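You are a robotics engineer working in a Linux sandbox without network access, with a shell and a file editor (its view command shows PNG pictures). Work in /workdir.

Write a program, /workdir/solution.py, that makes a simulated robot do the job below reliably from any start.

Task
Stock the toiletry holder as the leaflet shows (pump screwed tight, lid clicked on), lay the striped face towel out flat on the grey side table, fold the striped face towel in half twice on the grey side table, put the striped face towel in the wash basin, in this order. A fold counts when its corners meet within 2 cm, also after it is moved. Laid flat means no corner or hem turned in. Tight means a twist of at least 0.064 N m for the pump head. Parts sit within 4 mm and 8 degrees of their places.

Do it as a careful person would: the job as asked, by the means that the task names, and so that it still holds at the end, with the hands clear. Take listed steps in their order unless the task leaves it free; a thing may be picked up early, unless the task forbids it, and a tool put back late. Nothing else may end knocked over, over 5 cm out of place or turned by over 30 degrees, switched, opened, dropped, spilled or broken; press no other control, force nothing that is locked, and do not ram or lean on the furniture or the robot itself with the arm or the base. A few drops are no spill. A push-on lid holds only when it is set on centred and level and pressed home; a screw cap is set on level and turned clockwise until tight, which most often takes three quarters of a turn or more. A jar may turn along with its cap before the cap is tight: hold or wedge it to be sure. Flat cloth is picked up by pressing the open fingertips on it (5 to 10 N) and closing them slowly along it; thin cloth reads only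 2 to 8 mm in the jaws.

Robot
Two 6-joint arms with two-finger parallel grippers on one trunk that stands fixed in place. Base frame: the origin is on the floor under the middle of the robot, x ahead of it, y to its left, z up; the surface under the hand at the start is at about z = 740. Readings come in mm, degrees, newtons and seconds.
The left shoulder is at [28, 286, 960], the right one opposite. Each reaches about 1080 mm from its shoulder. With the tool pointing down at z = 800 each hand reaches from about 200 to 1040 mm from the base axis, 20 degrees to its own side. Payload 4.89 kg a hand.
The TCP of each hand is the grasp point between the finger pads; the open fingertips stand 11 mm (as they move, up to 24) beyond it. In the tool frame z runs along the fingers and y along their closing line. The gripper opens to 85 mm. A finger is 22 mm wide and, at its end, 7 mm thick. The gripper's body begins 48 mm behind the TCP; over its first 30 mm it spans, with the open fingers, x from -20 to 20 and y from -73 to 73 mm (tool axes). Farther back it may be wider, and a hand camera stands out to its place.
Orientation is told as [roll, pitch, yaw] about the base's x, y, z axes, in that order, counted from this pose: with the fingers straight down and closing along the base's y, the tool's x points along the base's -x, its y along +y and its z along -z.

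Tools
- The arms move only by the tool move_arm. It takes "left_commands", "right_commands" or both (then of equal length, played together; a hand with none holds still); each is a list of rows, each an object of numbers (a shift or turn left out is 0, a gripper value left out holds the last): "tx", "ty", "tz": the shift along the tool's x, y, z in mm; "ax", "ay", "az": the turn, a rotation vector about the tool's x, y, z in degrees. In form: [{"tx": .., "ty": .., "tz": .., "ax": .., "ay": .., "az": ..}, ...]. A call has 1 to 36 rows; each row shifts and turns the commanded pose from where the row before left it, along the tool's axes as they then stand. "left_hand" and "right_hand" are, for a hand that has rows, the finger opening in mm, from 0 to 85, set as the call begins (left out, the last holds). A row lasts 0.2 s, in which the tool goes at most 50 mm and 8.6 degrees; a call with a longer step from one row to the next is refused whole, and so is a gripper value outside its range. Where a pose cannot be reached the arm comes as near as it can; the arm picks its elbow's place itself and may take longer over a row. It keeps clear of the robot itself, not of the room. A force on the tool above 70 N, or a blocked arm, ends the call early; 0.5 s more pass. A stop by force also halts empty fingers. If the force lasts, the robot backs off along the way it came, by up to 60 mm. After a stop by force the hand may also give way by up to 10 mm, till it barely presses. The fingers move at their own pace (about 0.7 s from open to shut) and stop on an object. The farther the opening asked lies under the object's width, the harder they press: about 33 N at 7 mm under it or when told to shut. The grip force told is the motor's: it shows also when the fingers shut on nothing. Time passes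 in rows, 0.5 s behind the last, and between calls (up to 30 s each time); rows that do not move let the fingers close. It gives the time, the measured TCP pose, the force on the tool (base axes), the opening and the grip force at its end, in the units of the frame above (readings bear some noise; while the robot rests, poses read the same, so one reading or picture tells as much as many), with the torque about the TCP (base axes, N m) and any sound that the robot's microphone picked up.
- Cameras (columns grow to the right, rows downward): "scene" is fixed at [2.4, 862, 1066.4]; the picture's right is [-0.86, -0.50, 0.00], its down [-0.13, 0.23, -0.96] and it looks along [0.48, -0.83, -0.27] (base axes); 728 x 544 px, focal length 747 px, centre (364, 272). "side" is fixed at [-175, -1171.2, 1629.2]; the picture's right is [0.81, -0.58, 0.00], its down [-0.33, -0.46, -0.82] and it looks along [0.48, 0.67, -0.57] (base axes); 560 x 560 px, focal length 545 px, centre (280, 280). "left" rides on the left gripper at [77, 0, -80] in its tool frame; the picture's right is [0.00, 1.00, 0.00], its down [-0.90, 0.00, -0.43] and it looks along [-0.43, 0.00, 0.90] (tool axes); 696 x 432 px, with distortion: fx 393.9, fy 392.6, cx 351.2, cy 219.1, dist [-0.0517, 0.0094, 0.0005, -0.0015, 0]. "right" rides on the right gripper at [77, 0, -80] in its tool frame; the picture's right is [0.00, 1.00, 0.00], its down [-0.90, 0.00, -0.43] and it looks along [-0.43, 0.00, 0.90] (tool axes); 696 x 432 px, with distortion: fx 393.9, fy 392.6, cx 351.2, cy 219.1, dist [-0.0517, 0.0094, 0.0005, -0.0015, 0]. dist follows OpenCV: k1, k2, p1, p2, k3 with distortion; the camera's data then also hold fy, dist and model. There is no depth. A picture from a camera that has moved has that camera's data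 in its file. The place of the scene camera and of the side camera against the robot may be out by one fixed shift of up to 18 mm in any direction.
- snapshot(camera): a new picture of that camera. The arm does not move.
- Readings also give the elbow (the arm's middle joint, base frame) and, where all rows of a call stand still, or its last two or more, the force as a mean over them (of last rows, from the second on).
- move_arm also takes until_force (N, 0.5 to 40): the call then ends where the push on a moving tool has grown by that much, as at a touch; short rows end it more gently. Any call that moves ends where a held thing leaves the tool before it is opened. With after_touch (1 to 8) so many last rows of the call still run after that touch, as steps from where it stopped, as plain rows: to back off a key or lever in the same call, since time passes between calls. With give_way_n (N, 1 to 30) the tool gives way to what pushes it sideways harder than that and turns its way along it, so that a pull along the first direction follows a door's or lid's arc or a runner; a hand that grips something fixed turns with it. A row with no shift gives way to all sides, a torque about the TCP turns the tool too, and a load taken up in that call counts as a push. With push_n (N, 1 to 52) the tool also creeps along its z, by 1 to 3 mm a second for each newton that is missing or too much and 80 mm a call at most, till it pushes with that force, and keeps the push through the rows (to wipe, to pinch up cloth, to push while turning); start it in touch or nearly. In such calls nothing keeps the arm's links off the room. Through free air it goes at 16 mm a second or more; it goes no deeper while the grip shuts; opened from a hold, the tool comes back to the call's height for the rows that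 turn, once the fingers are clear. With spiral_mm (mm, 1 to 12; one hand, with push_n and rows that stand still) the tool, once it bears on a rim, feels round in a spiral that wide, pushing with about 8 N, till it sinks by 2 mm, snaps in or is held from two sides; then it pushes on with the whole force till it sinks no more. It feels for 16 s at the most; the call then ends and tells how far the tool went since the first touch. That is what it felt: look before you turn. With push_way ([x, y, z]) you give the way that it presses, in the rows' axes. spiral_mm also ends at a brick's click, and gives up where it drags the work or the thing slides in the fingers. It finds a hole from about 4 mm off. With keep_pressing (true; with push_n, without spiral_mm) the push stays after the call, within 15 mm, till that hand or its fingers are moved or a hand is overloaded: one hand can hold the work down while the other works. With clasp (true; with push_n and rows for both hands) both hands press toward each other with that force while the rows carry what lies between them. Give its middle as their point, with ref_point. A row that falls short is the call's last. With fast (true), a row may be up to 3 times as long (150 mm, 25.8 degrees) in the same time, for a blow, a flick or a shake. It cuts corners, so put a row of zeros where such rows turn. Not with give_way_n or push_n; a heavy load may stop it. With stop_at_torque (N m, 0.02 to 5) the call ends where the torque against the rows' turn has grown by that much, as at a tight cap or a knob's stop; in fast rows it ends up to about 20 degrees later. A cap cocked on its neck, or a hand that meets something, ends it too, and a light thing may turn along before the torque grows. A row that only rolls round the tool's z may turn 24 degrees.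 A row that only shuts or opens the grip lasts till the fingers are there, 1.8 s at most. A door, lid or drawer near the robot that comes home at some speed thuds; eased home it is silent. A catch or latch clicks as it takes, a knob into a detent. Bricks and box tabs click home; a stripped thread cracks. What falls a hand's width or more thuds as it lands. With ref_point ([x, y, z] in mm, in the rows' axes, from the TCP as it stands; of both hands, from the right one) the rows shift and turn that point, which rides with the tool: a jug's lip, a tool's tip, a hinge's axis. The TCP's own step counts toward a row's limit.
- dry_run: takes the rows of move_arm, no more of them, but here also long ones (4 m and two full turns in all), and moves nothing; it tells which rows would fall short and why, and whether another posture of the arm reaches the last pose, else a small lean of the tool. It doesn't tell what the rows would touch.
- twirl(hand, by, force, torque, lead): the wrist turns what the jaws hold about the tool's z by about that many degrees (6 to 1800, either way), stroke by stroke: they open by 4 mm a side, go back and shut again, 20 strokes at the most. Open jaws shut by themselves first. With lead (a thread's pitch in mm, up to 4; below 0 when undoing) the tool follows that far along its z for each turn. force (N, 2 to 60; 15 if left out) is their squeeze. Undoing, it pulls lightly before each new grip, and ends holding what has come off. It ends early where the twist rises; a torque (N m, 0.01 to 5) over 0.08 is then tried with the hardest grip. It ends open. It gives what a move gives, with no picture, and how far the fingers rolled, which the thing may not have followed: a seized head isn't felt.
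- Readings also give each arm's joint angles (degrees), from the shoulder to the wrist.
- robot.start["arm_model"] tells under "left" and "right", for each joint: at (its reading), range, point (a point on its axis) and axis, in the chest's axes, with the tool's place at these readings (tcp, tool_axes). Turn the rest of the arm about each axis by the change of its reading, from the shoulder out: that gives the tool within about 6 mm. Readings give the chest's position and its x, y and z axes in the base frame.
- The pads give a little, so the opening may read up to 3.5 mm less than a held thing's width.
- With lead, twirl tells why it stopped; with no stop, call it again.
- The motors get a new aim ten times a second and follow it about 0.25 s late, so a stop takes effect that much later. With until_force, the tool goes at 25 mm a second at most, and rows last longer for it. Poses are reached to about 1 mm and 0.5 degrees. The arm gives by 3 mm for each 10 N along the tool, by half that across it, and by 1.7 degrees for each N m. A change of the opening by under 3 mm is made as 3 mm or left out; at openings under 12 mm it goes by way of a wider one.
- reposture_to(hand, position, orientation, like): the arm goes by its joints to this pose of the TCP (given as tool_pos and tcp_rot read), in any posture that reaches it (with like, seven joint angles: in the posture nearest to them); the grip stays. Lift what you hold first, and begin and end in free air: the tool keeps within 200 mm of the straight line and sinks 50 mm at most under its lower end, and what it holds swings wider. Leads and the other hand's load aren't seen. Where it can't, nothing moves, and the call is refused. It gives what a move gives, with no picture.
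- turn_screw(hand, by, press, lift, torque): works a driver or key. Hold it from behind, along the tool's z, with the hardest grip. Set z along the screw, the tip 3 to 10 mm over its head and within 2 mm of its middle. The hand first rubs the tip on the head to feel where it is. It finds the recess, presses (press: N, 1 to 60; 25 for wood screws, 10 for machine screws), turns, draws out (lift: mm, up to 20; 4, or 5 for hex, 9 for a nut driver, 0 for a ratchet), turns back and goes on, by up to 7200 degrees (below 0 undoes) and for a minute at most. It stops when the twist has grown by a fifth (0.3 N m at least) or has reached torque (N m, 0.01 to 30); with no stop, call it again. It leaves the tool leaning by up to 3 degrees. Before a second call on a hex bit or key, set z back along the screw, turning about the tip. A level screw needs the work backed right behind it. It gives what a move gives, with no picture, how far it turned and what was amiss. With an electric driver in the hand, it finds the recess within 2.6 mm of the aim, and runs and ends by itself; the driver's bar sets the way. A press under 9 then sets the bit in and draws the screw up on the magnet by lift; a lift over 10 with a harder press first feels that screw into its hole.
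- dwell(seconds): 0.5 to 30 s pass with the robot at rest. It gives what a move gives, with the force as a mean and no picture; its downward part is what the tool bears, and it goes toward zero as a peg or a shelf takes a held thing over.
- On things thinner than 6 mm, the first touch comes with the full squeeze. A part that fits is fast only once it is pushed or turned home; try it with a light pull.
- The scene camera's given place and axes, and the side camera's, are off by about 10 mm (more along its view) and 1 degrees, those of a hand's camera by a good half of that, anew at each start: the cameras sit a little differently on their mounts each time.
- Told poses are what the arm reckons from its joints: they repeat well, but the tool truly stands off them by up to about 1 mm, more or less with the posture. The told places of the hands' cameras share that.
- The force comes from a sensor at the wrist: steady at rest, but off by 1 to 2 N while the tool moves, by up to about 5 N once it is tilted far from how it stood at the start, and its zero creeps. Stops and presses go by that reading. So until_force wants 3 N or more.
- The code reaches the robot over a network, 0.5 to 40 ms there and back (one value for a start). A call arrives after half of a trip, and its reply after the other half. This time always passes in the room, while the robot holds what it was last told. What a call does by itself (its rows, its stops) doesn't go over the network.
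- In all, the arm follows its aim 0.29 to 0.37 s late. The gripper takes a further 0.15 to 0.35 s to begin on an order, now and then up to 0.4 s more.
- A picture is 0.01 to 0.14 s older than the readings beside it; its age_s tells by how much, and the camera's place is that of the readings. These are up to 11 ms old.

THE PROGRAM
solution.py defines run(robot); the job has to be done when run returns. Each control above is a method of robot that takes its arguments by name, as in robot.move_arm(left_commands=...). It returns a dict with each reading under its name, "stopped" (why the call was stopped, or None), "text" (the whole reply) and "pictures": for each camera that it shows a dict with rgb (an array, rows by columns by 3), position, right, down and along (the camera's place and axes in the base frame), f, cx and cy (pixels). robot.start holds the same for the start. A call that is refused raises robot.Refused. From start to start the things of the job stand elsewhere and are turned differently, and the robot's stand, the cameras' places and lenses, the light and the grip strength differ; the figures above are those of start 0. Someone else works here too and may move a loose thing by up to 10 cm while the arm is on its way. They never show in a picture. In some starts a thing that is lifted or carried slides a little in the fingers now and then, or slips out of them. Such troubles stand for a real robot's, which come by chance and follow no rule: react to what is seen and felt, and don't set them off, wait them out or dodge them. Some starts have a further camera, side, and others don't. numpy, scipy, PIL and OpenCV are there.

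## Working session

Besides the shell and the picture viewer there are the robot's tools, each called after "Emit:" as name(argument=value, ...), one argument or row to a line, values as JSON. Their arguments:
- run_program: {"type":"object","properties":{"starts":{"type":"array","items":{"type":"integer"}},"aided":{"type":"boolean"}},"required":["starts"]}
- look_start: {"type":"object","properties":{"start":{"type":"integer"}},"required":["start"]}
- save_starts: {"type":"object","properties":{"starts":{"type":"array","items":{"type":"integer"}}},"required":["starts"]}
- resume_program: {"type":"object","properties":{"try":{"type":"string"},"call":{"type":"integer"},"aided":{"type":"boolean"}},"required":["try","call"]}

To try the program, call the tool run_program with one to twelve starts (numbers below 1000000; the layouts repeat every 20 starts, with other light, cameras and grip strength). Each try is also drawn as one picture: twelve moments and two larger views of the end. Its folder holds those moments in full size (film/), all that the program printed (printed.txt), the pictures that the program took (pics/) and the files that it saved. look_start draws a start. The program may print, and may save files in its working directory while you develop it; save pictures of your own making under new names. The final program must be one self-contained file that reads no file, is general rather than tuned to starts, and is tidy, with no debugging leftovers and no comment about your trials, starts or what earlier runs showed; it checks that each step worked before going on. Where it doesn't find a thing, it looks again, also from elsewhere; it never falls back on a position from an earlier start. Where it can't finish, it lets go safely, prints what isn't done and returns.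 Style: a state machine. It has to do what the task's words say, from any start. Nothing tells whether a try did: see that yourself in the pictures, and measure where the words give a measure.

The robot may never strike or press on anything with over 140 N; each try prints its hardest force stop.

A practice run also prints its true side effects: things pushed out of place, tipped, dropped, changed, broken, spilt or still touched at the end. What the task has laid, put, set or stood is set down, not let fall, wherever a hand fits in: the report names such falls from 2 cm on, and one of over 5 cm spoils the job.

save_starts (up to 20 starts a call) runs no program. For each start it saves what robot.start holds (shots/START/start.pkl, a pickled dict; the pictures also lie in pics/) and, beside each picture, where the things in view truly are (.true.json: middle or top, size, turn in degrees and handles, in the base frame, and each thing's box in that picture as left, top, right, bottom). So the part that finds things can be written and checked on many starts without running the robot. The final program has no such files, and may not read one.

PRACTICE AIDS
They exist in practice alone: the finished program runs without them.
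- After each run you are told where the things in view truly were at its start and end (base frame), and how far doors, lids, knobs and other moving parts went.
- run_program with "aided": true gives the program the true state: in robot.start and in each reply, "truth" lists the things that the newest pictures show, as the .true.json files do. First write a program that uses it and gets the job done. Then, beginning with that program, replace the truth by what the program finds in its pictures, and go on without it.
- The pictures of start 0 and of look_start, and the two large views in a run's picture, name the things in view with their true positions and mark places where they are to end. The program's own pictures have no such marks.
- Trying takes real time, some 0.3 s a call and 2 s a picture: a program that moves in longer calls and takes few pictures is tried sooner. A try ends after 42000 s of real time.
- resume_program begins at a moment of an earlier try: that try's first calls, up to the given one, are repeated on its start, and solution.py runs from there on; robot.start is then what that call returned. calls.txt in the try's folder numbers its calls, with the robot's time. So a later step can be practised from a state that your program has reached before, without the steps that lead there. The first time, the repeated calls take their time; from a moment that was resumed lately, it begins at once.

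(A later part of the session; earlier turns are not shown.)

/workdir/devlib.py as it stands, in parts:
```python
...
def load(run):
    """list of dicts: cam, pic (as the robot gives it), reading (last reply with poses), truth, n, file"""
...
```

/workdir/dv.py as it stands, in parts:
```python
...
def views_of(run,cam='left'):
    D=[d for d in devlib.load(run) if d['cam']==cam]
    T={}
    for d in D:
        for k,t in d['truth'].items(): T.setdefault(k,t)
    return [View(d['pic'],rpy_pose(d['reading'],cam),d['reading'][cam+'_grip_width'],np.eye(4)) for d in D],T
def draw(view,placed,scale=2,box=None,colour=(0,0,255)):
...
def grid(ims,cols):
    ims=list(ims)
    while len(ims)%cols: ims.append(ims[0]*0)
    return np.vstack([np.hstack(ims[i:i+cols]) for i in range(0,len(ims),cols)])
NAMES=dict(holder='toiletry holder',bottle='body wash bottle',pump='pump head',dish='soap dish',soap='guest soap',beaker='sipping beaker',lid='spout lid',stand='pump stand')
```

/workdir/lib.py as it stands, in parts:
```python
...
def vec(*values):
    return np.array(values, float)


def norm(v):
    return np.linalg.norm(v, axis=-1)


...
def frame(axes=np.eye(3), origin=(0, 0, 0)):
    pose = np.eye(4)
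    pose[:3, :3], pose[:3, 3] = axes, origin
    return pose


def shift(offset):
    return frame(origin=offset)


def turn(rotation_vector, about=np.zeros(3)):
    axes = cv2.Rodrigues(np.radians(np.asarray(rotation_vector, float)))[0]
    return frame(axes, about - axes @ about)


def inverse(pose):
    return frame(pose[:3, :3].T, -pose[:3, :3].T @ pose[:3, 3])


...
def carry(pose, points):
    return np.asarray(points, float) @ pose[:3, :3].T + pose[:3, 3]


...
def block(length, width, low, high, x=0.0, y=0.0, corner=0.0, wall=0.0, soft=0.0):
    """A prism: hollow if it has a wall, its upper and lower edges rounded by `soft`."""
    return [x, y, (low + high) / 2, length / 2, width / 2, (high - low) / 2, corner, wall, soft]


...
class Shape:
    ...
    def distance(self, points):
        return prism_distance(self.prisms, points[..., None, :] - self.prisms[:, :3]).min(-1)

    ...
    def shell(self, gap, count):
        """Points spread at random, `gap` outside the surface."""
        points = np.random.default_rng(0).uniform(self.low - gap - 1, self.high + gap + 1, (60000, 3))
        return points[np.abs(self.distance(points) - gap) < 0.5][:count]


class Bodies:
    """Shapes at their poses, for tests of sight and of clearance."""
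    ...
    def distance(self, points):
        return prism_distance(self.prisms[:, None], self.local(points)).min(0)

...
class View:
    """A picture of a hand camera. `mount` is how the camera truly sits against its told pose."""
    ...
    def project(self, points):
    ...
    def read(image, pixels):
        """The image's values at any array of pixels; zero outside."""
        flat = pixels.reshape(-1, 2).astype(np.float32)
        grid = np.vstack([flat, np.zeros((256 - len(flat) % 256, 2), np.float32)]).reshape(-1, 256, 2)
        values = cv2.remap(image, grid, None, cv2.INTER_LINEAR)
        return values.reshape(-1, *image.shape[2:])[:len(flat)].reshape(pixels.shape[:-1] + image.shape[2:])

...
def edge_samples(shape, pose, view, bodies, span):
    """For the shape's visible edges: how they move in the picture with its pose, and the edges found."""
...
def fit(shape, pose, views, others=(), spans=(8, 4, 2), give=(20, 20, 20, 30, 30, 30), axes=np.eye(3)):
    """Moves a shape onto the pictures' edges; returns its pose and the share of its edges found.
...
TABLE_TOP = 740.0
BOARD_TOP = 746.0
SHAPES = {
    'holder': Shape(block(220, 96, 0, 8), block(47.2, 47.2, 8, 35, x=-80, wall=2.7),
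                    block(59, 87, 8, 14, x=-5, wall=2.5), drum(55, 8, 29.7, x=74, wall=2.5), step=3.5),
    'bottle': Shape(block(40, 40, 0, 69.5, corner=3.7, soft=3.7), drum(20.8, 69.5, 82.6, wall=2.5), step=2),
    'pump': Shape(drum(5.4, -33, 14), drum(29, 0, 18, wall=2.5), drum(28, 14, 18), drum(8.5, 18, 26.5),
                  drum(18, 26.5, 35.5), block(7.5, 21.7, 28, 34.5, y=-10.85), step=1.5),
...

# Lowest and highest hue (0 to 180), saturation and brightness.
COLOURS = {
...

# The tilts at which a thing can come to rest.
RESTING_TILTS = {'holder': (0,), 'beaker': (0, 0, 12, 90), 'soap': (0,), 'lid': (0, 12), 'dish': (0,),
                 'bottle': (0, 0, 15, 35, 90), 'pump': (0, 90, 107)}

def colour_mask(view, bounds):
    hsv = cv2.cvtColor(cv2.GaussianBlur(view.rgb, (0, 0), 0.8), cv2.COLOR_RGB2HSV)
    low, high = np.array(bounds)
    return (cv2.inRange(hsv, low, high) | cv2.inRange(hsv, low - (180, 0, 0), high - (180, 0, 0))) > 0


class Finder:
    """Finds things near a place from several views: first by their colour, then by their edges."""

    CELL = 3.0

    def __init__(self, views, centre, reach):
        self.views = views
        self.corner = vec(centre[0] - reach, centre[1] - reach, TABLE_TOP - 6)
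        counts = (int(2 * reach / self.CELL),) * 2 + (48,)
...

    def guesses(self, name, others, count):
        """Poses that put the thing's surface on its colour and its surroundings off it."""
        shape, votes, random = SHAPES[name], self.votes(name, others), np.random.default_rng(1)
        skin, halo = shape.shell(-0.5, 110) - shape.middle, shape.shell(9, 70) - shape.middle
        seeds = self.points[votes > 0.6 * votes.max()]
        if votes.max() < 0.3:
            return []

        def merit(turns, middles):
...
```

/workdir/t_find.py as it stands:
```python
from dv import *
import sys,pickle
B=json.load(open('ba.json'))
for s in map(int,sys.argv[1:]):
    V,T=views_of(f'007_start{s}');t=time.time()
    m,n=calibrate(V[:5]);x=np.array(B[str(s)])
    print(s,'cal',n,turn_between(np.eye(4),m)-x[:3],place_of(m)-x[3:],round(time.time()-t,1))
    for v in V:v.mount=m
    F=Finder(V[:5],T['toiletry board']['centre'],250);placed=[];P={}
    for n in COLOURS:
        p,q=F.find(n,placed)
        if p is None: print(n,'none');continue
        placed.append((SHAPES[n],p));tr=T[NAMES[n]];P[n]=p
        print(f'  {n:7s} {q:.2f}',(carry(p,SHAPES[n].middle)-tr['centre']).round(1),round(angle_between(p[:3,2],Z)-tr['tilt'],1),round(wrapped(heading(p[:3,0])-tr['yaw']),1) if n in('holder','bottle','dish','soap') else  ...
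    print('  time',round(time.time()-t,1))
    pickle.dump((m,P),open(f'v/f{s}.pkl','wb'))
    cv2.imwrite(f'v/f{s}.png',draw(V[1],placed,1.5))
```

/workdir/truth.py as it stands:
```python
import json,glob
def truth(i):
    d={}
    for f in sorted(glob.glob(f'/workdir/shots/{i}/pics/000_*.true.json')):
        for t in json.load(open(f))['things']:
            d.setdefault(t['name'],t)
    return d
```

View /workdir/v/a.png

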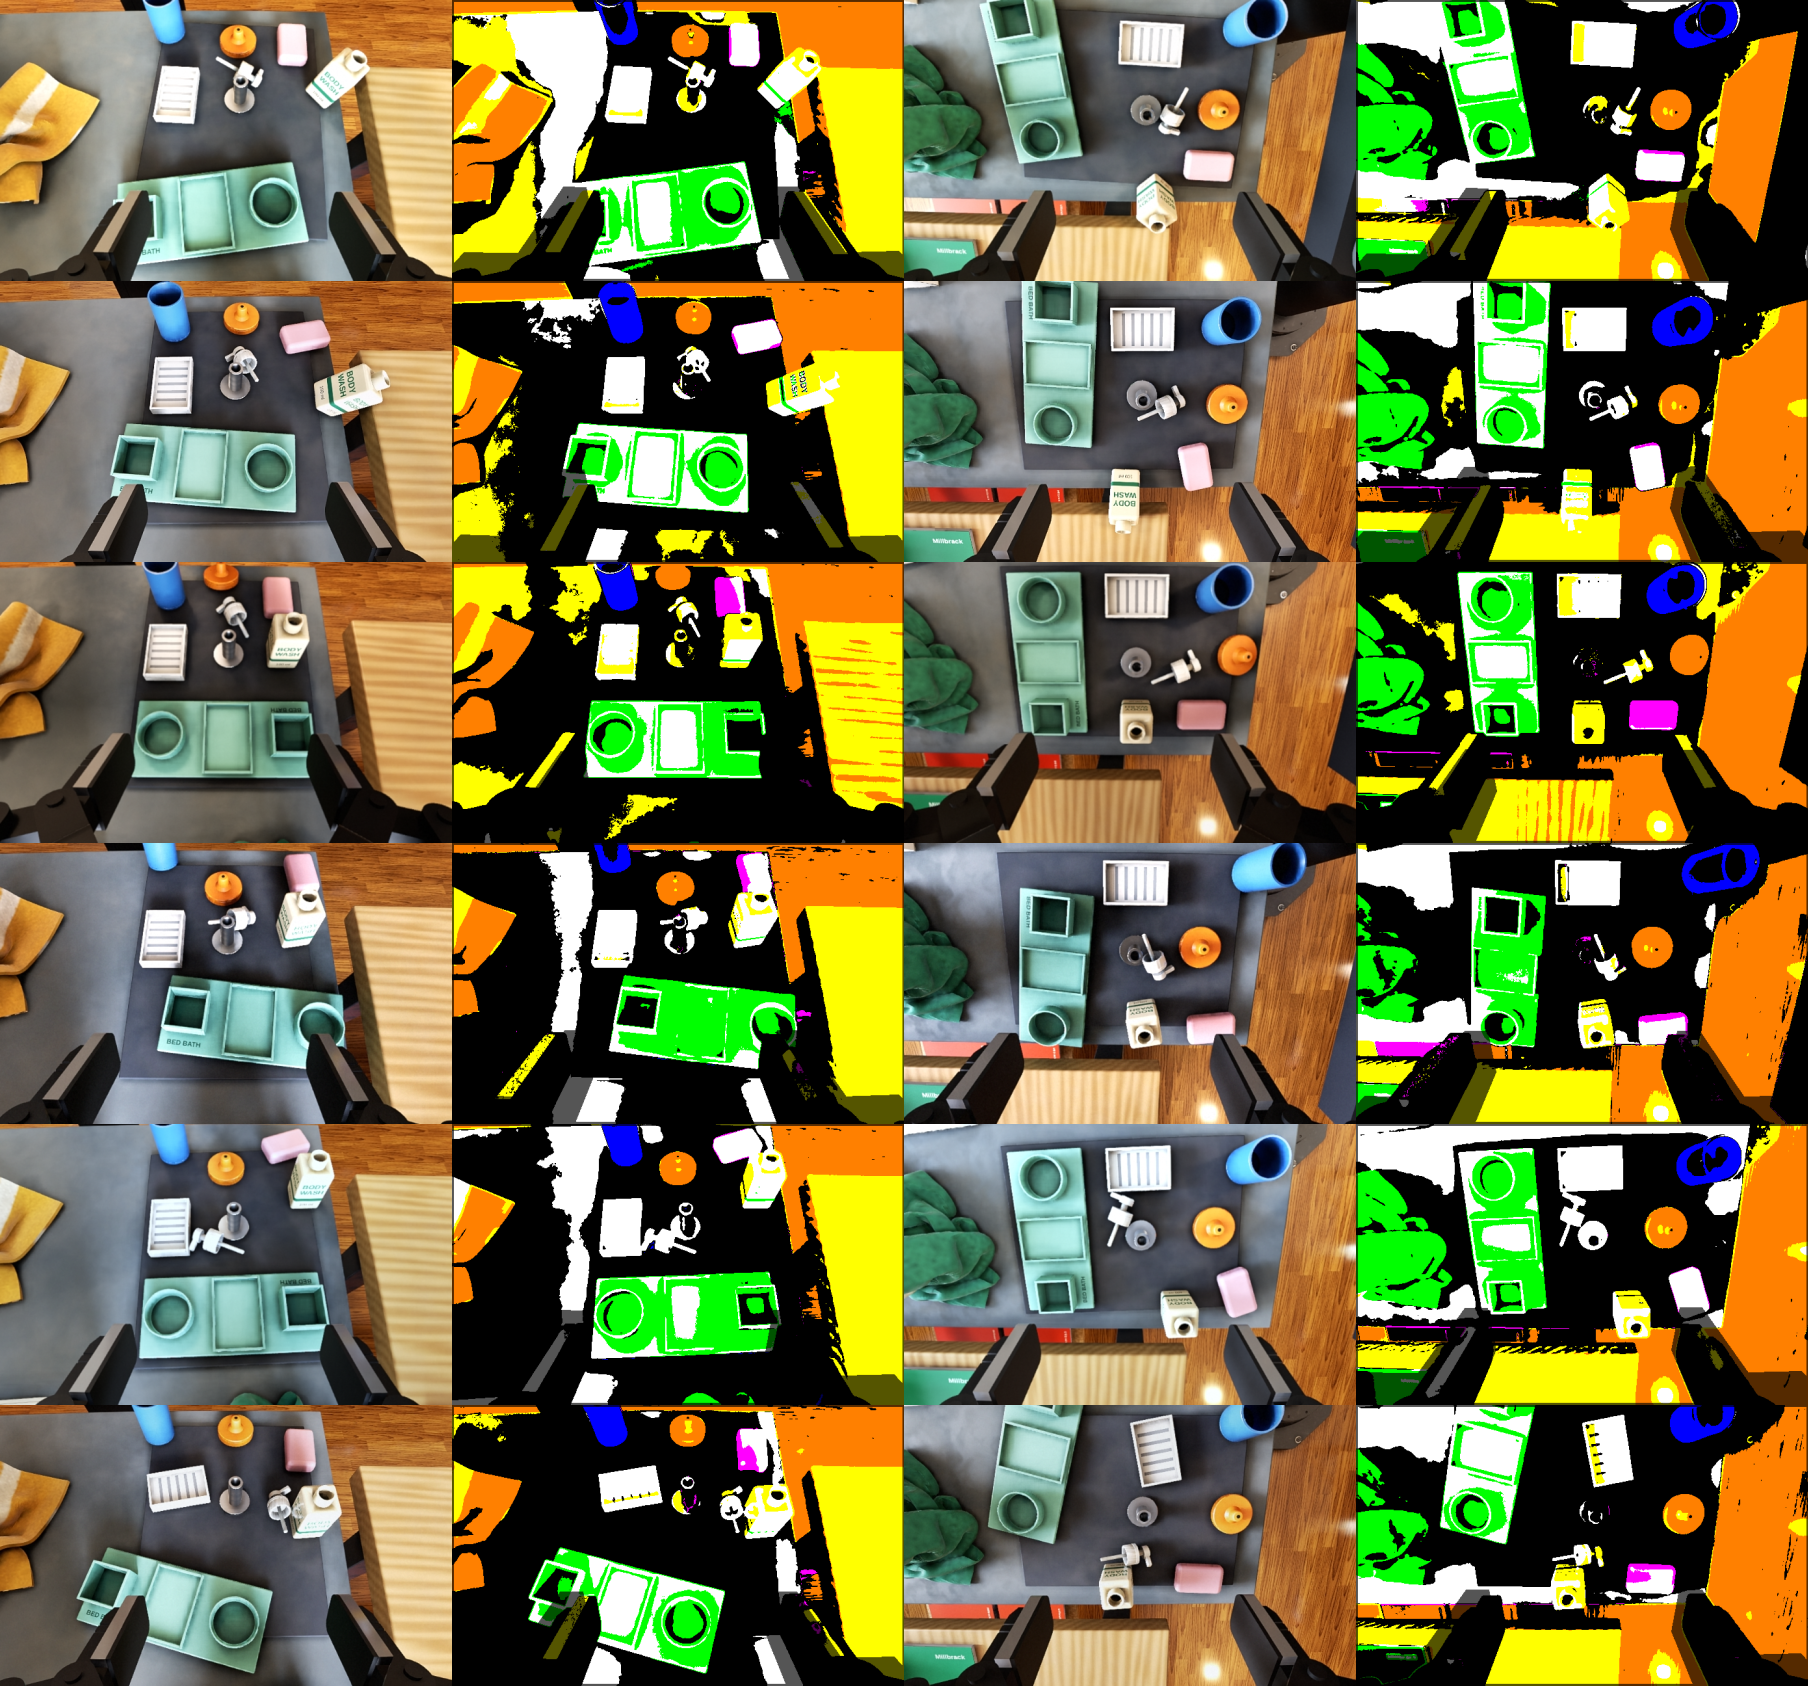

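```bash
cd /workdir; python3 - <<'E'
s=open('/workdir/prog/25_parts.py').read()
a=s.index("# Lowest and highest hue");b=s.index("# The tilts at which")
s=s[:a]+'''# Ranges of hue (0 to 180), saturation and brightness, in the order in which the things are sought.
COLOURS = {
    'holder': [((55, 25, 70), (92, 165, 255))],
    'beaker': [((96, 90, 30), (120, 255, 255))],
    'soap': [((140, 14, 150), (180, 150, 255)), ((0, 30, 120), (6, 150, 255))],
    'lid': [((5, 140, 130), (26, 255, 255))],
    'dish': [((0, 0, 180), (180, 45, 255))],
    'bottle': [((13, 25, 150), (40, 105, 255)), ((0, 0, 215), (180, 30, 255))],
    'pump': [((0, 0, 175), (180, 65, 255))],
}

'''+s[b:]
a=s.index("def colour_mask");b=s.index("class Finder")
s=s[:a]+'''def colour_mask(view, ranges):
    hsv = cv2.cvtColor(cv2.GaussianBlur(view.rgb, (0, 0), 0.8), cv2.COLOR_RGB2HSV)
    return np.any([cv2.inRange(hsv, low, high) for low, high in ranges], 0)


'''+s[b:]
a=s.index("    def guesses");
s=s[:a]+'''    def blobs(self, shape, votes):
        """Places where a patch of about the shape's size has its colour."""
        size = np.mean(shape.high[:2] - shape.low[:2]) / self.CELL
        flat = cv2.GaussianBlur(votes[:, :, 4:7 + int(0.6 * shape.high[2] / self.CELL)].mean(2), (0, 0), size / 4)
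        lead = flat - cv2.GaussianBlur(flat, (0, 0), size * 0.7)
        peaks = np.argwhere((lead == cv2.dilate(lead, np.ones((int(size / 2) * 2 + 1,) * 2))) & (lead > 0.02))
        return [self.points[i, j, 0] for i, j in sorted(peaks, key=lambda peak: -lead[tuple(peak)])[:7]]

    def guesses(self, name, votes, blob):
        """Poses near a blob that put the thing's surface on its colour and its surroundings off it."""
        shape, random = SHAPES[name], np.random.default_rng(1)
        skin, halo = shape.shell(-0.5, 110) - shape.middle, shape.shell(9, 70) - shape.middle

        def merit(turns, middles):
            points = np.vstack([skin, halo]) @ turns.transpose(0, 2, 1) + middles[:, None]
            cells = np.clip(((points - self.corner) / self.CELL + 0.5).astype(int), 0, np.array(votes.shape) - 1)
            found = votes[cells[..., 0], cells[..., 1], cells[..., 2]]
            foot = points[:, :len(skin), 2].min(1)
            return (found[:, :len(skin)].mean(1) - 0.7 * found[:, len(skin):].mean(1)
                    - 0.03 * np.maximum(TABLE_TOP - foot, 0) - 0.01 * np.maximum(foot - BOARD_TOP - 3, 0))

        angles = random.uniform(0, 360, (2500, 3))
        angles[:, 1] = random.choice(RESTING_TILTS[name], len(angles))
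        turns = Rotation.from_euler('ZYZ', angles, degrees=True).as_matrix()
        middles = blob + random.normal(0, norm(shape.high - shape.low) / 9, (len(angles), 3))
        middles[:, 2] = BOARD_TOP - (turns[:, 2] @ skin.T).min(1)
        merits = merit(turns, middles)
        best = np.argsort(-merits)[:40]
        turns, middles, merits = turns[best], middles[best], merits[best]
        sway = vec(1, 1, 1) if max(RESTING_TILTS[name]) > 20 else vec(0.2, 0.2, 1)
        for size in np.geomspace(6, 1, 70):
            nudges = Rotation.from_rotvec(random.normal(0, 1.5 * size, (len(best), 3)) * sway, degrees=True)
            new_turns, new_middles = nudges.as_matrix() @ turns, middles + random.normal(0, size / 2, middles.shape)
            new_merits = merit(new_turns, new_middles)
            gain = new_merits > merits
            turns[gain], middles[gain], merits[gain] = new_turns[gain], new_middles[gain], new_merits[gain]
        guesses = []
        for k in np.argsort(-merits):
            pose = frame(turns[k], middles[k]) @ shift(-shape.middle)
            if len(guesses) < 4 and all(shape.distance(carry(inverse(other) @ pose, skin + shape.middle)).max() > 5
                                        for _, other in guesses):
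                guesses.append((merits[k], pose))
        return guesses

    def find(self, name, others):
        """The thing's pose and the share of its edges that were found."""
        shape, votes = SHAPES[name], self.votes(name, others)
        guesses = [guess for blob in self.blobs(shape, votes) for guess in self.guesses(name, votes, blob)]
        poses = [pose for _, pose in sorted(guesses, key=lambda guess: -guess[0])[:10]]
        if not poses:
            return None, 0.0
        for _ in range(2):
            pose, share = max((fit(shape, pose, self.views, others, spans=(12, 6, 3, 2)) for pose in poses),
                              key=lambda result: result[1])
            poses = [pose @ turn(roll * Z) for roll in range(0, 360, {'holder': 180, 'pump': 60}.get(name, 360))]
        return pose, share

'''
open('/workdir/prog/25_parts.py','w').write(s)
E
cat prog/*.py > lib.py
export OMP_NUM_THREADS=1 OPENBLAS_NUM_THREADS=1; python3 t_find.py 0 3 4 6 7 8 > o1.txt 2>&1 & python3 t_find.py 9 10 13 14 18 19 >o2.txt 2>&1; wait; cat o1.txt o2.txt | grep -v -E "holder  0.[56]|lid     0.[67]|dish    0.[567]|soap    0.[89]|beaker  0.[567]"
```

```text
0 cal 322 [-0.02 -0.06  0.11] [ 0.35 -0.35  1.14] 0.6
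  dish    0.48 [-1.2 -1.4 -0.4] 1.4 179.8
  bottle  0.62 [-0.4 -2.  -0.6] 0.1 0.7
  pump    0.54 [ 0.2 -1.3 -0.9] 0.5 
  time 7.2
3 cal 362 [ 0.01  0.03 -0.07] [-0.14  0.1  -0.53] 0.5
  bottle  0.75 [ 0.4 -0.6  0.7] 0.2 -89.6
  pump    0.59 [ 4.   0.7 -1.1] 0.7 
  time 6.4
4 cal 240 [-0.09 -0.   -0.06] [ 0.06 -0.69  1.1 ] 0.4
  bottle  0.73 [-0.2  0.1  1.3] -0.2 -89.4
  pump    0.57 [-0.1  1.   0.4] 1.4 
  time 6.8
6 cal 328 [-0.01  0.05 -0.21] [-0.05 -0.04 -1.09] 0.5
  bottle  0.64 [0.8 0.4 1.1] 0.2 -89.5
  pump    0.57 [0.5 0.3 0.4] -0.8 
  time 5.8
7 cal 297 [-0.05  0.02 -0.1 ] [-0.03 -0.45 -0.29] 0.6
  bottle  0.68 [-1.  -1.2  0.6] 0.2 -90.1
  pump    0.53 [-1.3 -1.2 -0.4] 0.5 
  time 7.3
8 cal 330 [-0.07  0.01 -0.12] [ 0.12 -0.6   0.7 ] 0.6
  bottle  0.75 [ 0.4 -0.8  0.6] 0.1 90.9
  pump    0.56 [ 1.1 -1.   0.3] -0.8 
  time 6.8
9 cal 359 [ 0.08 -0.01  0.08] [0.   0.34 0.84] 0.5
  bottle  0.72 [-0.   1.4  0.7] 0.1 0.1
  pump    0.62 [-1.1  1.4 -0.3] 0.9 
  time 7.2
10 cal 212 [-0.01 -0.04  0.06] [ 0.41 -0.1  -1.02] 0.5
  bottle  0.77 [-0.3  1.   0.8] 0.3 -90.1
  pump    0.47 [-0.2  0.8  0.6] -0.1 
  time 6.5
13 cal 237 [-0.02 -0.02  0.05] [ 0.14 -0.5   2.34] 0.6
  bottle  0.22 [ -22.3 -223.9   -3.3] -1.8 109.1
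  pump    0.57 [ 1.   0.1 -0.2] -0.6 
  time 6.1
14 cal 329 [-0.   -0.   -0.09] [ 0.14 -0.04  0.51] 0.5
  bottle  0.67 [-0.7 -0.1  0.4] 0.2 179.5
  pump    0.09 [ 167.4 -198.6  -21. ] -63.0 
  time 6.4
18 cal 241 [ 0.05 -0.04  0.12] [0.16 0.3  0.02] 0.5
  bottle  0.70 [1.1 0.6 0.9] 0.2 0.0
  pump    0.59 [0.6 0.9 0.5] -0.4 
  time 6.0
19 cal 284 [-0.02 -0.03  0.02] [ 0.14 -0.09 -1.  ] 0.6
  bottle  0.72 [1.1 0.5 0.8] 0.2 0.4
  pump    0.66 [0.7 0.4 0.3] 0.5 
  time 6.6
```

```bash
cd /workdir; cat > t1.py <<'E'
from dv import *
import pickle
rows=[]
for s,n in ((13,'bottle'),(14,'pump'),(3,'pump')):
    V,T=views_of(f'007_start{s}');m,P=pickle.load(open(f'v/f{s}.pkl','rb'))
    for v in V:v.mount=m
    F=Finder(V[:5],T['toiletry board']['centre'],250)
    o=[(SHAPES[k],P[k]) for k in list(COLOURS)[:list(COLOURS).index(n)]]
    vo=F.votes(n,o);print(T[NAMES[n]])
    for b in F.blobs(SHAPES[n],vo): print(b,[(round(float(q),2),round(fit(SHAPES[n],p,F.views,o,spans=(12,6,3,2))[1],2)) for q,p in F.guesses(n,vo,b)])
    ims=[cv2.cvtColor(cv2.resize((vo[:,:,4:14].mean(2)*255).astype('u1'),(300,300)),cv2.COLOR_GRAY2BGR)]
    for v in V[:5]:
        im=draw(v,[(SHAPES[n],P[n])],2,(T[NAMES[n]]['centre'],150)); ims.append(im)
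    rows.append(np.hstack(ims));ims=[ims[0]*0]
    for v in V[:5]:
        v.rgb=np.repeat(colour_mask(v,COLOURS[n])[...,None],3,2).astype('u1')*255
        ims.append(draw(v,[(SHAPES[n],P[n])],2,(T[NAMES[n]]['centre'],150)))
    rows.append(np.hstack(ims))
cv2.imwrite('v/a.png',np.vstack(rows[:5]))
E
python3 t1.py
```

```text
{'name': 'body wash bottle', 'centre': [471.0, 473.0, 785.0], 'size': [40.0, 40.0, 83.0], 'yaw': 151.0, 'tilt': 30, 'foot_top_z': [739.0, 831.0]}
[483. 486. 734.] [(0.5, np.float64(0.17)), (0.48, np.float64(0.21)), (0.47, np.float64(0.16)), (0.46, np.float64(0.13))]
[705. 171. 734.] [(0.59, np.float64(0.18)), (0.58, np.float64(0.34)), (0.57, np.float64(0.06)), (0.57, np.float64(0.15))]
[399. 303. 734.] [(0.2, np.float64(0.13)), (0.2, np.float64(0.1)), (0.2, np.float64(0.11)), (0.19, np.float64(0.13))]
[450. 252. 734.] [(0.28, np.float64(0.23)), (0.28, np.float64(0.24)), (0.26, np.float64(0.25)), (0.26, np.float64(0.29))]
[669.  75. 734.] [(0.13, np.float64(0.11)), (0.13, np.float64(0.16)), (0.13, np.float64(0.09)), (0.13, np.float64(0.2))]
[336. 570. 734.] [(0.05, np.float64(0.08)), (0.05, np.float64(0.19)), (0.05, np.float64(0.07)), (0.05, np.float64(0.18))]
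[288.  75. 734.] [(0.06, np.float64(0.16)), (0.06, np.float64(0.18)), (0.06, np.float64(0.4)), (0.06, np.float64(0.05))]
{'name': 'pump head', 'centre': [564.0, 443.0, 767.0], 'size': [29.0, 36.0, 69.0], 'yaw': 73.0, 'tilt': 108, 'foot_top_z': [735.0, 799.0]}
[739. 485. 734.] [(0.71, np.float64(0.05)), (0.69, np.float64(0.06)), (0.69, np.float64(0.06)), (0.69, np.float64(0.04))]
[739. 260. 734.] [(0.7, np.float64(0.04)), (0.7, np.float64(0.05)), (0.7, np.float64(0.04)), (0.7, np.float64(0.03))]
[556. 440. 734.] [(0.61, np.float64(0.54)), (0.6, np.float64(0.53)), (0.6, np.float64(0.53)), (0.59, np.float64(0.15))]
[805. 272. 734.] [(0.61, np.float64(0.03)), (0.61, np.float64(0.04)), (0.61, np.float64(0.04)), (0.6, np.float64(0.07))]
[805. 500. 734.] [(0.55, np.float64(0.09)), (0.54, np.float64(0.1)), (0.54, np.float64(0.11)), (0.54, np.float64(0.1))]
[685. 500. 734.] [(0.62, np.float64(0.04)), (0.62, np.float64(0.05)), (0.56, np.float64(0.08)), (0.52, np.float64(0.06))]
[565. 512. 734.] [(0.23, np.float64(0.09)), (0.22, np.float64(0.13)), (0.22, np.float64(0.15)), (0.22, np.float64(0.19))]
{'name': 'pump head', 'centre': [520.0, 305.0, 758.0], 'size': [29.0, 36.0, 69.0], 'yaw': -162.0, 'tilt': 90, 'foot_top_z': [737.0, 780.0]}
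[525. 315. 734.] [(0.52, np.float64(0.54)), (0.52, np.float64(0.59)), (0.51, np.float64(0.58)), (0.51, np.float64(0.54))]
[489. 417. 734.] [(0.19, np.float64(0.19)), (0.19, np.float64(0.19)), (0.19, np.float64(0.19)), (0.18, np.float64(0.17))]
[336. 129. 734.] [(0.42, np.float64(0.15)), (0.42, np.float64(0.1)), (0.41, np.float64(0.1)), (0.41, np.float64(0.1))]
[372. 195. 734.] [(0.57, np.float64(0.11)), (0.55, np.float64(0.11)), (0.54, np.float64(0.11)), (0.53, np.float64(0.08))]
[753. 144. 734.] [(0.4, np.float64(0.11)), (0.39, np.float64(0.11)), (0.39, np.float64(0.11)), (0.39, np.float64(0.1))]
```

View /workdir/v/a.png

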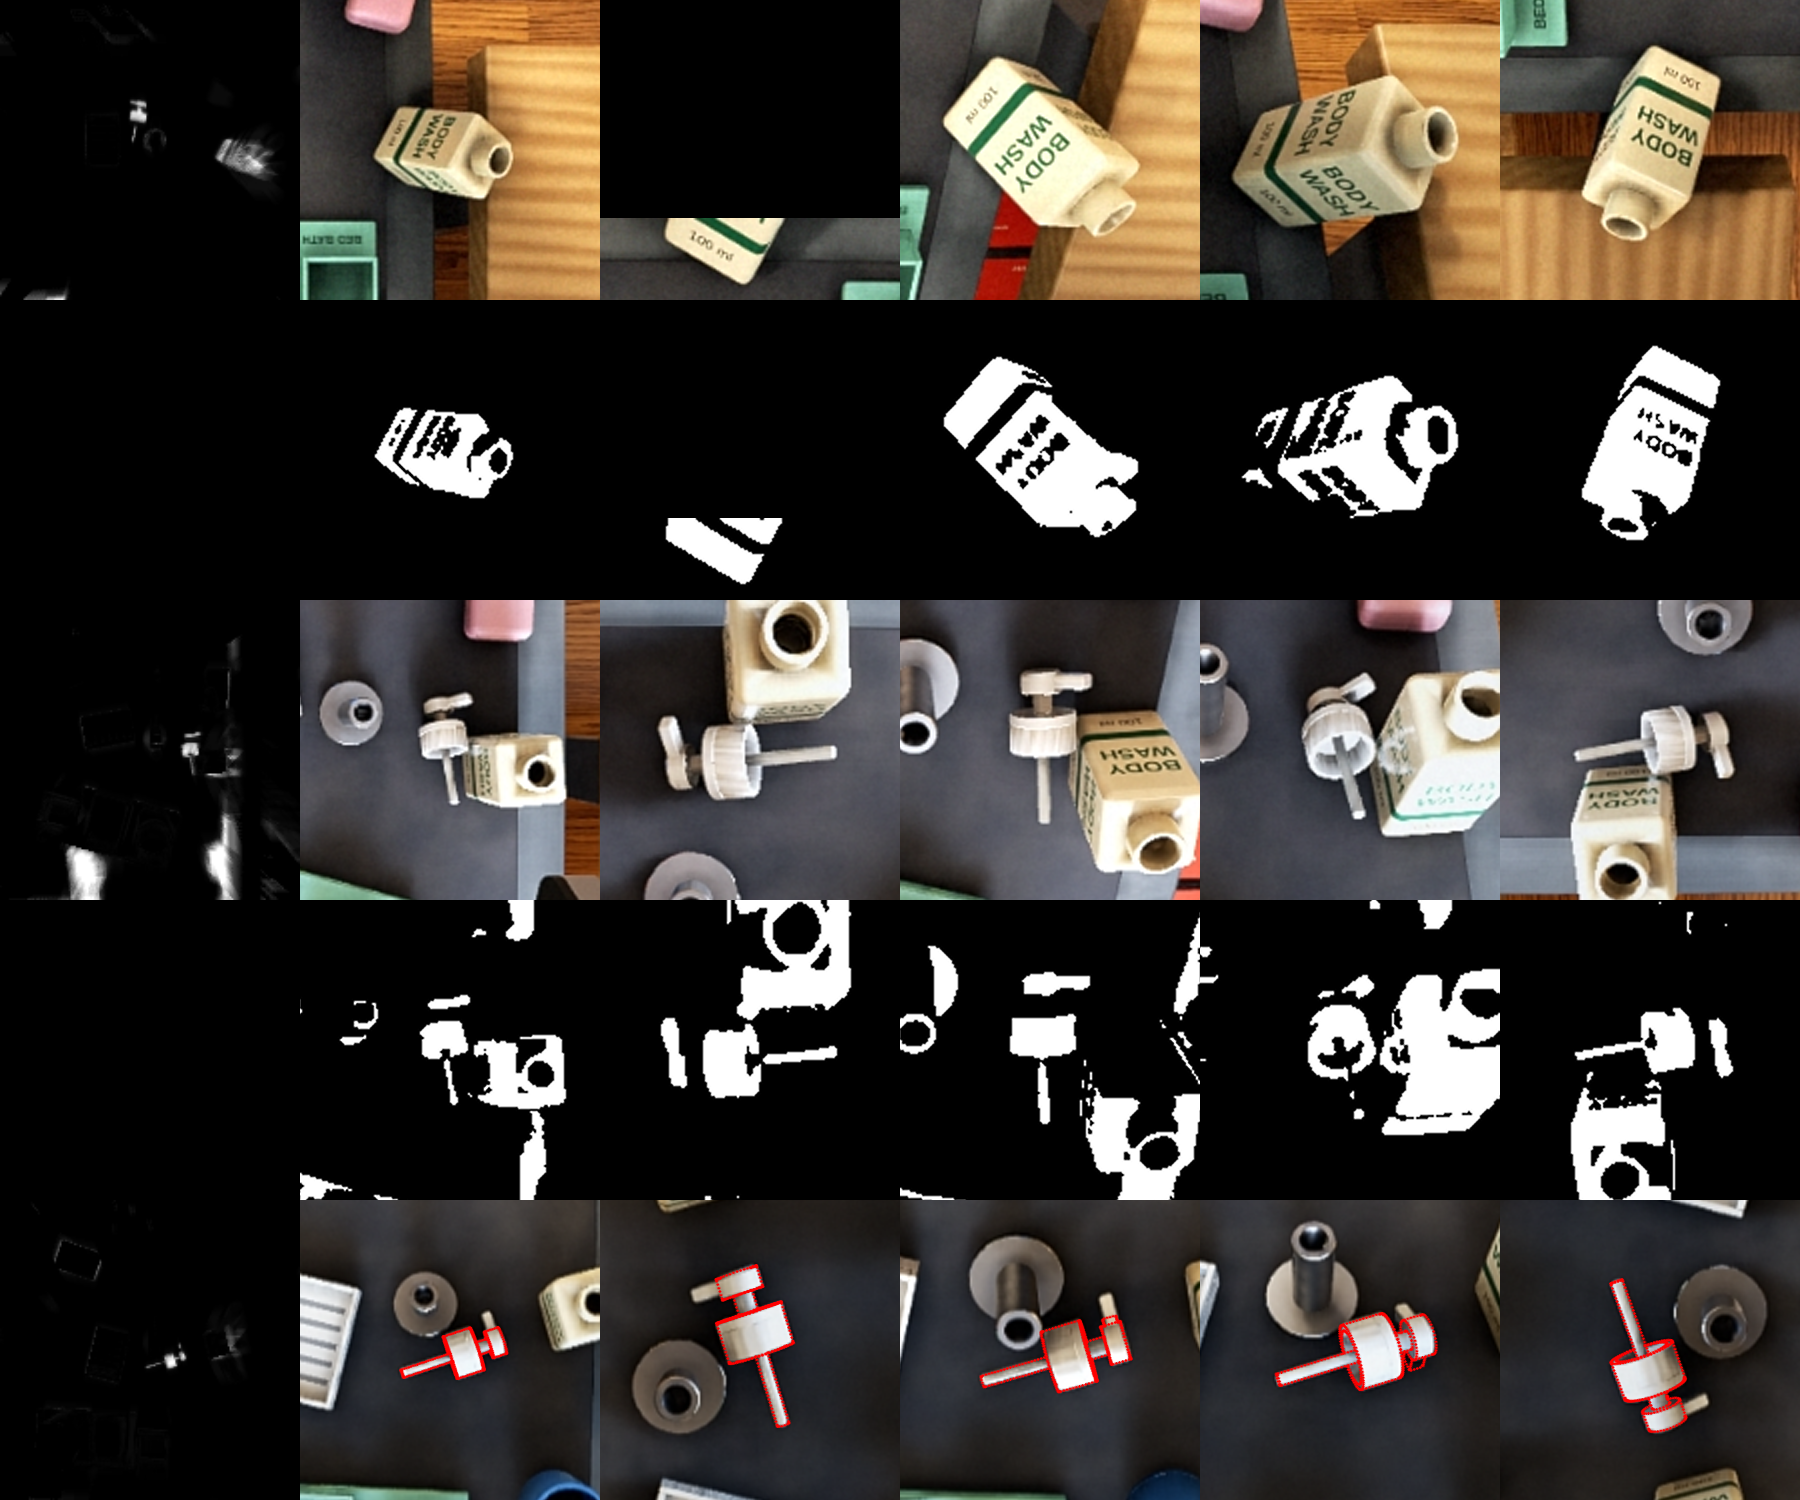

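```bash
cd /workdir; python3 - <<'E'
s=open('/workdir/prog/25_parts.py').read()
s=s.replace("""    return np.any([cv2.inRange(hsv, low, high) for low, high in ranges], 0)
""","""    mask = np.max([cv2.inRange(hsv, low, high) for low, high in ranges], 0)
    return cv2.morphologyEx(mask, cv2.MORPH_CLOSE, np.ones((7, 7))) > 0
""")
s=s.replace("((13, 25, 150), (40, 105, 255))","((13, 35, 125), (40, 110, 255)), ((13, 20, 170), (40, 35, 255))")
s=s.replace("'pump': [((0, 0, 175), (180, 65, 255))]","'pump': [((0, 0, 180), (180, 45, 255)), ((0, 10, 150), (25, 65, 255))]")
s=s.replace("angles = random.uniform(0, 360, (2500, 3))","angles = random.uniform(0, 360, (1200 * len(RESTING_TILTS[name]), 3))")
s=s.replace("if len(guesses) < 4 and","if len(guesses) < 6 and")
a=s.index("    def find(")
s=s[:a]+'''    def find(self, name, others):
        """The thing's pose and the share of its edges that were found."""
        shape, votes = SHAPES[name], self.votes(name, others)
        best, best_share = None, 0.0
        guesses = [self.guesses(name, votes, blob) for blob in self.blobs(shape, votes)]
        for merit, guess in sorted(itertools.chain(*guesses), key=lambda guess: -guess[0]):
            for half in (0, 180) if name == 'holder' and merit > 0.2 else (0,) * (merit > 0.2):
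                pose, share = fit(shape, guess @ turn(half * Z), self.views, others, spans=(12, 6, 3, 2))
                if share > best_share:
                    best, best_share = pose, share
            if best_share > 0.52:
                break
        if best is None:
            return None, 0.0
        if name == 'pump':
            best = turn_nozzle(best, self.views, others)
        return fit(shape, best, self.views, others, spans=(4, 2))


def turn_nozzle(pump, views, others):
    """The pump's pose, rolled about its axis to where the pictures show its nozzle."""
    def support(pose):
        bodies, total = Bodies([(SHAPES['pump'], pose), *others]), 0.0
        for view in views:
            _, offsets, strengths = edge_samples(NOZZLE, pose, view, bodies, 3)
            total += np.sum((strengths * np.exp(-0.5 * (offsets / 1.5) ** 2)).max(1) - 0.35)
        return total

    return max((pump @ turn(roll * Z) for roll in range(0, 360, 8)), key=support)

'''
s=s.replace("# Ranges of hue","NOZZLE = Shape(block(7.5, 12, 28, 34.5, y=-15.7), step=1.5)\n\n# Ranges of hue")
open('/workdir/prog/25_parts.py','w').write(s)
E
cat prog/*.py > lib.py
export OMP_NUM_THREADS=1 OPENBLAS_NUM_THREADS=1; python3 t_find.py 0 3 4 6 7 8 > o1.txt 2>&1 & python3 t_find.py 9 10 13 14 18 19 >o2.txt 2>&1; wait; cat o1.txt o2.txt | grep -v -E "holder  0.[56]|lid     0.[67]|dish    0.[567]|soap    0.[89]|beaker  0.[567]"
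```

```text
0 cal 322 [-0.02 -0.06  0.11] [ 0.35 -0.35  1.14] 0.6
Traceback (most recent call last):
  File "/workdir/t_find.py", line 11, in <module>
    p,q=F.find(n,placed)
        ~~~~~~^^^^^^^^^^
  File "/workdir/lib.py", line 497, in find
    for half in (0, 180) if name == 'holder' and merit > 0.2 else (0,) * (merit > 0.2):
                                                                  ~~~~~^~~~~~~~~~~~~~~
TypeError: can't multiply sequence by non-int of type 'numpy.bool'
9 cal 359 [ 0.08 -0.01  0.08] [0.   0.34 0.84] 0.6
Traceback (most recent call last):
  File "/workdir/t_find.py", line 11, in <module>
    p,q=F.find(n,placed)
        ~~~~~~^^^^^^^^^^
  File "/workdir/lib.py", line 497, in find
    for half in (0, 180) if name == 'holder' and merit > 0.2 else (0,) * (merit > 0.2):
                                                                  ~~~~~^~~~~~~~~~~~~~~
TypeError: can't multiply sequence by non-int of type 'numpy.bool'
```

```bash
cd /workdir; python3 - <<'E'
s=open('/workdir/prog/25_parts.py').read()
s=s.replace("""            for half in (0, 180) if name == 'holder' and merit > 0.2 else (0,) * (merit > 0.2):
""","""            if best_share > 0.52 or merit < 0.15:
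                break
            for half in (0, 180) if name == 'holder' else (0,):
""").replace("""            if best_share > 0.52:
                break
        if best is None""","        if best is None")
open('/workdir/prog/25_parts.py','w').write(s)
E
cat prog/*.py > lib.py
export OMP_NUM_THREADS=1 OPENBLAS_NUM_THREADS=1; python3 t_find.py 0 3 4 6 7 8 > o1.txt 2>&1 & python3 t_find.py 9 10 13 14 18 19 >o2.txt 2>&1; wait; cat o1.txt o2.txt | grep -v -E "holder  0.[56]|lid     0.[67]|dish    0.[567]|soap    0.[89]|beaker  0.[567]"
```

```text
0 cal 322 [-0.02 -0.06  0.11] [ 0.35 -0.35  1.14] 0.5
  dish    0.48 [-1.2 -1.4 -0.4] 1.5 179.8
  bottle  0.62 [-0.4 -2.  -0.6] 0.1 0.6
  pump    0.54 [ 0.2 -1.3 -0.9] 0.5 
  time 6.4
3 cal 362 [ 0.01  0.03 -0.07] [-0.14  0.1  -0.53] 0.5
  bottle  0.75 [ 0.4 -0.6  0.7] 0.2 -179.6
  pump    0.59 [ 0.6 -0.3  0.8] 0.2 
  time 4.3
4 cal 240 [-0.09 -0.   -0.06] [ 0.06 -0.69  1.1 ] 0.4
  bottle  0.72 [-0.2  0.1  1.3] -0.2 0.9
  pump    0.57 [-0.1  1.   0.4] 1.4 
  time 4.7
6 cal 328 [-0.01  0.05 -0.21] [-0.05 -0.04 -1.09] 0.5
  bottle  0.64 [0.8 0.4 1.1] 0.2 -89.5
  pump    0.57 [0.5 0.3 0.4] -0.8 
  time 4.3
7 cal 297 [-0.05  0.02 -0.1 ] [-0.03 -0.45 -0.29] 0.5
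  bottle  0.68 [-1.  -1.2  0.6] 0.2 -0.1
  pump    0.53 [-1.3 -1.2 -0.4] 0.5 
  time 5.3
8 cal 330 [-0.07  0.01 -0.12] [ 0.12 -0.6   0.7 ] 0.6
  bottle  0.75 [ 0.4 -0.8  0.6] 0.1 90.9
  pump    0.56 [ 1.1 -1.   0.4] -0.8 
  time 4.3
9 cal 359 [ 0.08 -0.01  0.08] [0.   0.34 0.84] 0.5
  bottle  0.72 [-0.   1.4  0.7] 0.1 0.1
  pump    0.61 [-1.1  1.4 -0.4] 0.9 
  time 4.7
10 cal 212 [-0.01 -0.04  0.06] [ 0.41 -0.1  -1.02] 0.5
  bottle  0.77 [-0.3  1.   0.8] 0.3 89.9
  pump    0.47 [-0.2  0.7  0.7] -0.1 
  time 6.2
13 cal 237 [-0.02 -0.02  0.05] [ 0.14 -0.5   2.34] 0.5
  bottle  0.70 [ 0.8 -1.6 -0.9] -0.1 90.3
  pump    0.57 [ 1.   0.1 -0.2] -0.6 
  time 4.2
14 cal 329 [-0.   -0.   -0.09] [ 0.14 -0.04  0.51] 0.5
  bottle  0.67 [-0.7 -0.1  0.4] 0.2 -0.5
  pump    0.54 [-0.7 -0.5 -0.6] 0.1 
  time 4.3
18 cal 241 [ 0.05 -0.04  0.12] [0.16 0.3  0.02] 0.4
  bottle  0.70 [1.1 0.6 0.9] 0.2 90.0
  pump    0.59 [0.6 0.9 0.5] -0.4 
  time 4.2
19 cal 284 [-0.02 -0.03  0.02] [ 0.14 -0.09 -1.  ] 0.5
  bottle  0.72 [1.1 0.5 0.8] 0.2 0.4
  pump    0.66 [0.7 0.4 0.3] 0.5 
  time 4.1
```

```bash
cd /workdir; cat > t1.py <<'E'
from truth import truth
import numpy as np
np.set_printoptions(suppress=True,precision=0,linewidth=200)
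print(list(truth(0)))
for i in range(20):
    T=truth(i);t=T['grey side table'];c=np.array(t['top'][:2]);b=T['toiletry board']
    L=[v for k,v in T.items() if 'leaflet' in k or 'card' in k]
    sh=T.get('green school t-shirt');st=T.get('pump stand');h=T['toiletry holder'];ba=T['wash basin'];tw=T['striped face towel']
    g=lambda t:(np.array(t['centre'][:2])-c) if t else None
    print(i,c,t['yaw'],'board',g(b),b['yaw'],'stand',g(st),'shirt',g(sh),'leaf',g(L[0]) if L else None,L[0]['yaw'] if L else '','hold',g(h),h['yaw'],'basin',g(ba),ba['yaw'],'tow',g(tw))
E
python3 t1.py
```

```text
['toiletry holder', 'body wash bottle', 'soap dish', 'guest soap', 'sipping beaker', 'pump head', 'spout lid', 'striped face towel', 'grey side table', 'basin', 'bed bath leaflet', 'pump stand', 'toiletry board', 'wash basin', 'green school t-shirt']
0 [ 610. -120.] -90.0 board [-152.  345.] -93.0 stand [-172.  352.] shirt [168. 364.] leaf [218.  -7.] -94.0 hold [-19. 317.] 98.0 basin [-165. -325.] -93.0 tow [-108.   10.]
1 [ 560. -120.] -90.0 board [-150.  345.] -90.0 stand [-170.  351.] shirt [168. 365.] leaf [224. -10.] -87.0 hold [-50. 345.] -90.0 basin [ -89. -330.] -84.0 tow [-94. -14.]
2 [610. -20.] -90.0 board [-140.  351.] -95.0 stand [-159.  359.] shirt [168. 364.] leaf [165.   2.] -85.0 hold [-40. 343.] -95.0 basin [-120. -375.] -90.0 tow [-111.  -10.]
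3 [660. -70.] -90.0 board [-152.  353.] -91.0 stand [-172.  359.] shirt [168. 365.] leaf [201.  28.] -93.0 hold [ -4. 275.] -93.0 basin [-149. -352.] -89.0 tow [-92.   7.]
4 [710. -70.] -90.0 board [-150.  345.] -90.0 stand [-170.  351.] shirt [168. 364.] leaf [199.  -3.] -88.0 hold [-58. 313.] 85.0 basin [ -71. -360.] -85.0 tow [-110.  -21.]
5 [660.  30.] -90.0 board [-150.  345.] -90.0 stand [-170.  351.] shirt [168. 364.] leaf [230.  -5.] -92.0 hold [-46. 326.] 101.0 basin [-148. -345.] -79.0 tow [-116.    2.]
6 [660.  30.] -90.0 board [-150.  345.] -90.0 stand [-170.  351.] shirt [168. 364.] leaf [202.  16.] -82.0 hold [-50. 345.] -90.0 basin [-152. -343.] -90.0 tow [-124.    1.]
7 [660. -70.] -90.0 board [-150.  345.] -90.0 stand [-170.  351.] shirt [168. 364.] leaf [219.  13.] -89.0 hold [-57. 384.] 83.0 basin [ -97. -347.] -95.0 tow [-128.  -18.]
8 [660. -70.] -90.0 board [-147.  349.] -88.0 stand [-167.  354.] shirt None leaf [229.  19.] -90.0 hold [-47. 352.] -88.0 basin [-135. -323.] -80.0 tow [-119.   -3.]
9 [660.  30.] -90.0 board [-121.  346.] -88.0 stand [-141.  351.] shirt [168. 364.] leaf [185.   5.] -85.0 hold [-21. 350.] -88.0 basin [ -95. -348.] -85.0 tow [-97. -35.]
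10 [660.  30.] -90.0 board [-139.  346.] -91.0 stand [-159.  352.] shirt [168. 364.] leaf [195.   9.] -96.0 hold [-39. 344.] -91.0 basin [-107. -336.] -95.0 tow [-88.  19.]
11 [560. -20.] -90.0 board [-152.  348.] -92.0 stand [-172.  355.] shirt [168. 364.] leaf [213.  10.] -93.0 hold [-21. 273.] 76.0 basin [-155. -327.] -91.0 tow [-94. -14.]
12 [610. -20.] -90.0 board [-139.  346.] -91.0 stand [-159.  353.] shirt [168. 364.] leaf [181.  10.] -95.0 hold [-39. 345.] -91.0 basin [ -87. -345.] -92.0 tow [-106.    5.]
13 [610. -20.] -90.0 board [-150.  345.] -90.0 stand [-170.  351.] shirt [168. 364.] leaf [203.  -7.] -87.0 hold [-50. 345.] -90.0 basin [ -94. -340.] -100.0 tow [-137.  -33.]
14 [710.  30.] -90.0 board [-150.  345.] -90.0 stand [-170.  351.] shirt None leaf [209.  -2.] -89.0 hold [-27. 277.] 74.0 basin [-139. -354.] -93.0 tow [-115.  -21.]
15 [610. -70.] -90.0 board [-150.  345.] -90.0 stand [-170.  351.] shirt [168. 364.] leaf [200.  -6.] -84.0 hold [ -9. 361.] -79.0 basin [ -82. -359.] -94.0 tow [-136.   13.]
16 [610.  30.] -90.0 board [-150.  345.] -90.0 stand [-170.  351.] shirt [168. 364.] leaf [131. -11.] -89.0 hold [-20. 346.] -108.0 basin [ -23. -368.] -91.0 tow [-127.   -3.]
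17 [710. -20.] -90.0 board [-150.  345.] -90.0 stand [-170.  351.] shirt [168. 364.] leaf [140.  11.] -88.0 hold [-50. 345.] -90.0 basin [-109. -357.] -94.0 tow [-95. -29.]
18 [560. -70.] -90.0 board [-150.  345.] -90.0 stand [-170.  351.] shirt [168. 364.] leaf [189.  23.] -86.0 hold [-38. 371.] 93.0 basin [-134. -348.] -98.0 tow [-89.   0.]
19 [660.  30.] -90.0 board [-150.  345.] -90.0 stand [-170.  351.] shirt [168. 364.] leaf [196.  -9.] -94.0 hold [-11. 313.] -102.0 basin [-127. -341.] -101.0 tow [-93.   3.]
```

```bash
cd /workdir; cat > t1.py <<'E'
from dv import *
import pickle
ims=[]
for s in (0,7,13,18):
    V,T=views_of(f'007_start{s}');m,P=pickle.load(open(f'v/f{s}.pkl','rb'))
    for v in V:v.mount=m
    g=np.stack(np.meshgrid(np.arange(1000,150,-2.5),np.arange(650,-650,-2.5),[740.],indexing='ij'),-1)[:,:,0]
    for v in (V[0],V[-3],V[-2]):
        uv=v.project(g);ims.append(View.read(v.rgb,uv)[:,:,::-1]*View.read(v.clear,uv)[...,None])
cv2.imwrite('v/a.png',grid(ims,3))
E
python3 t1.py
```

```text
(no output)
```

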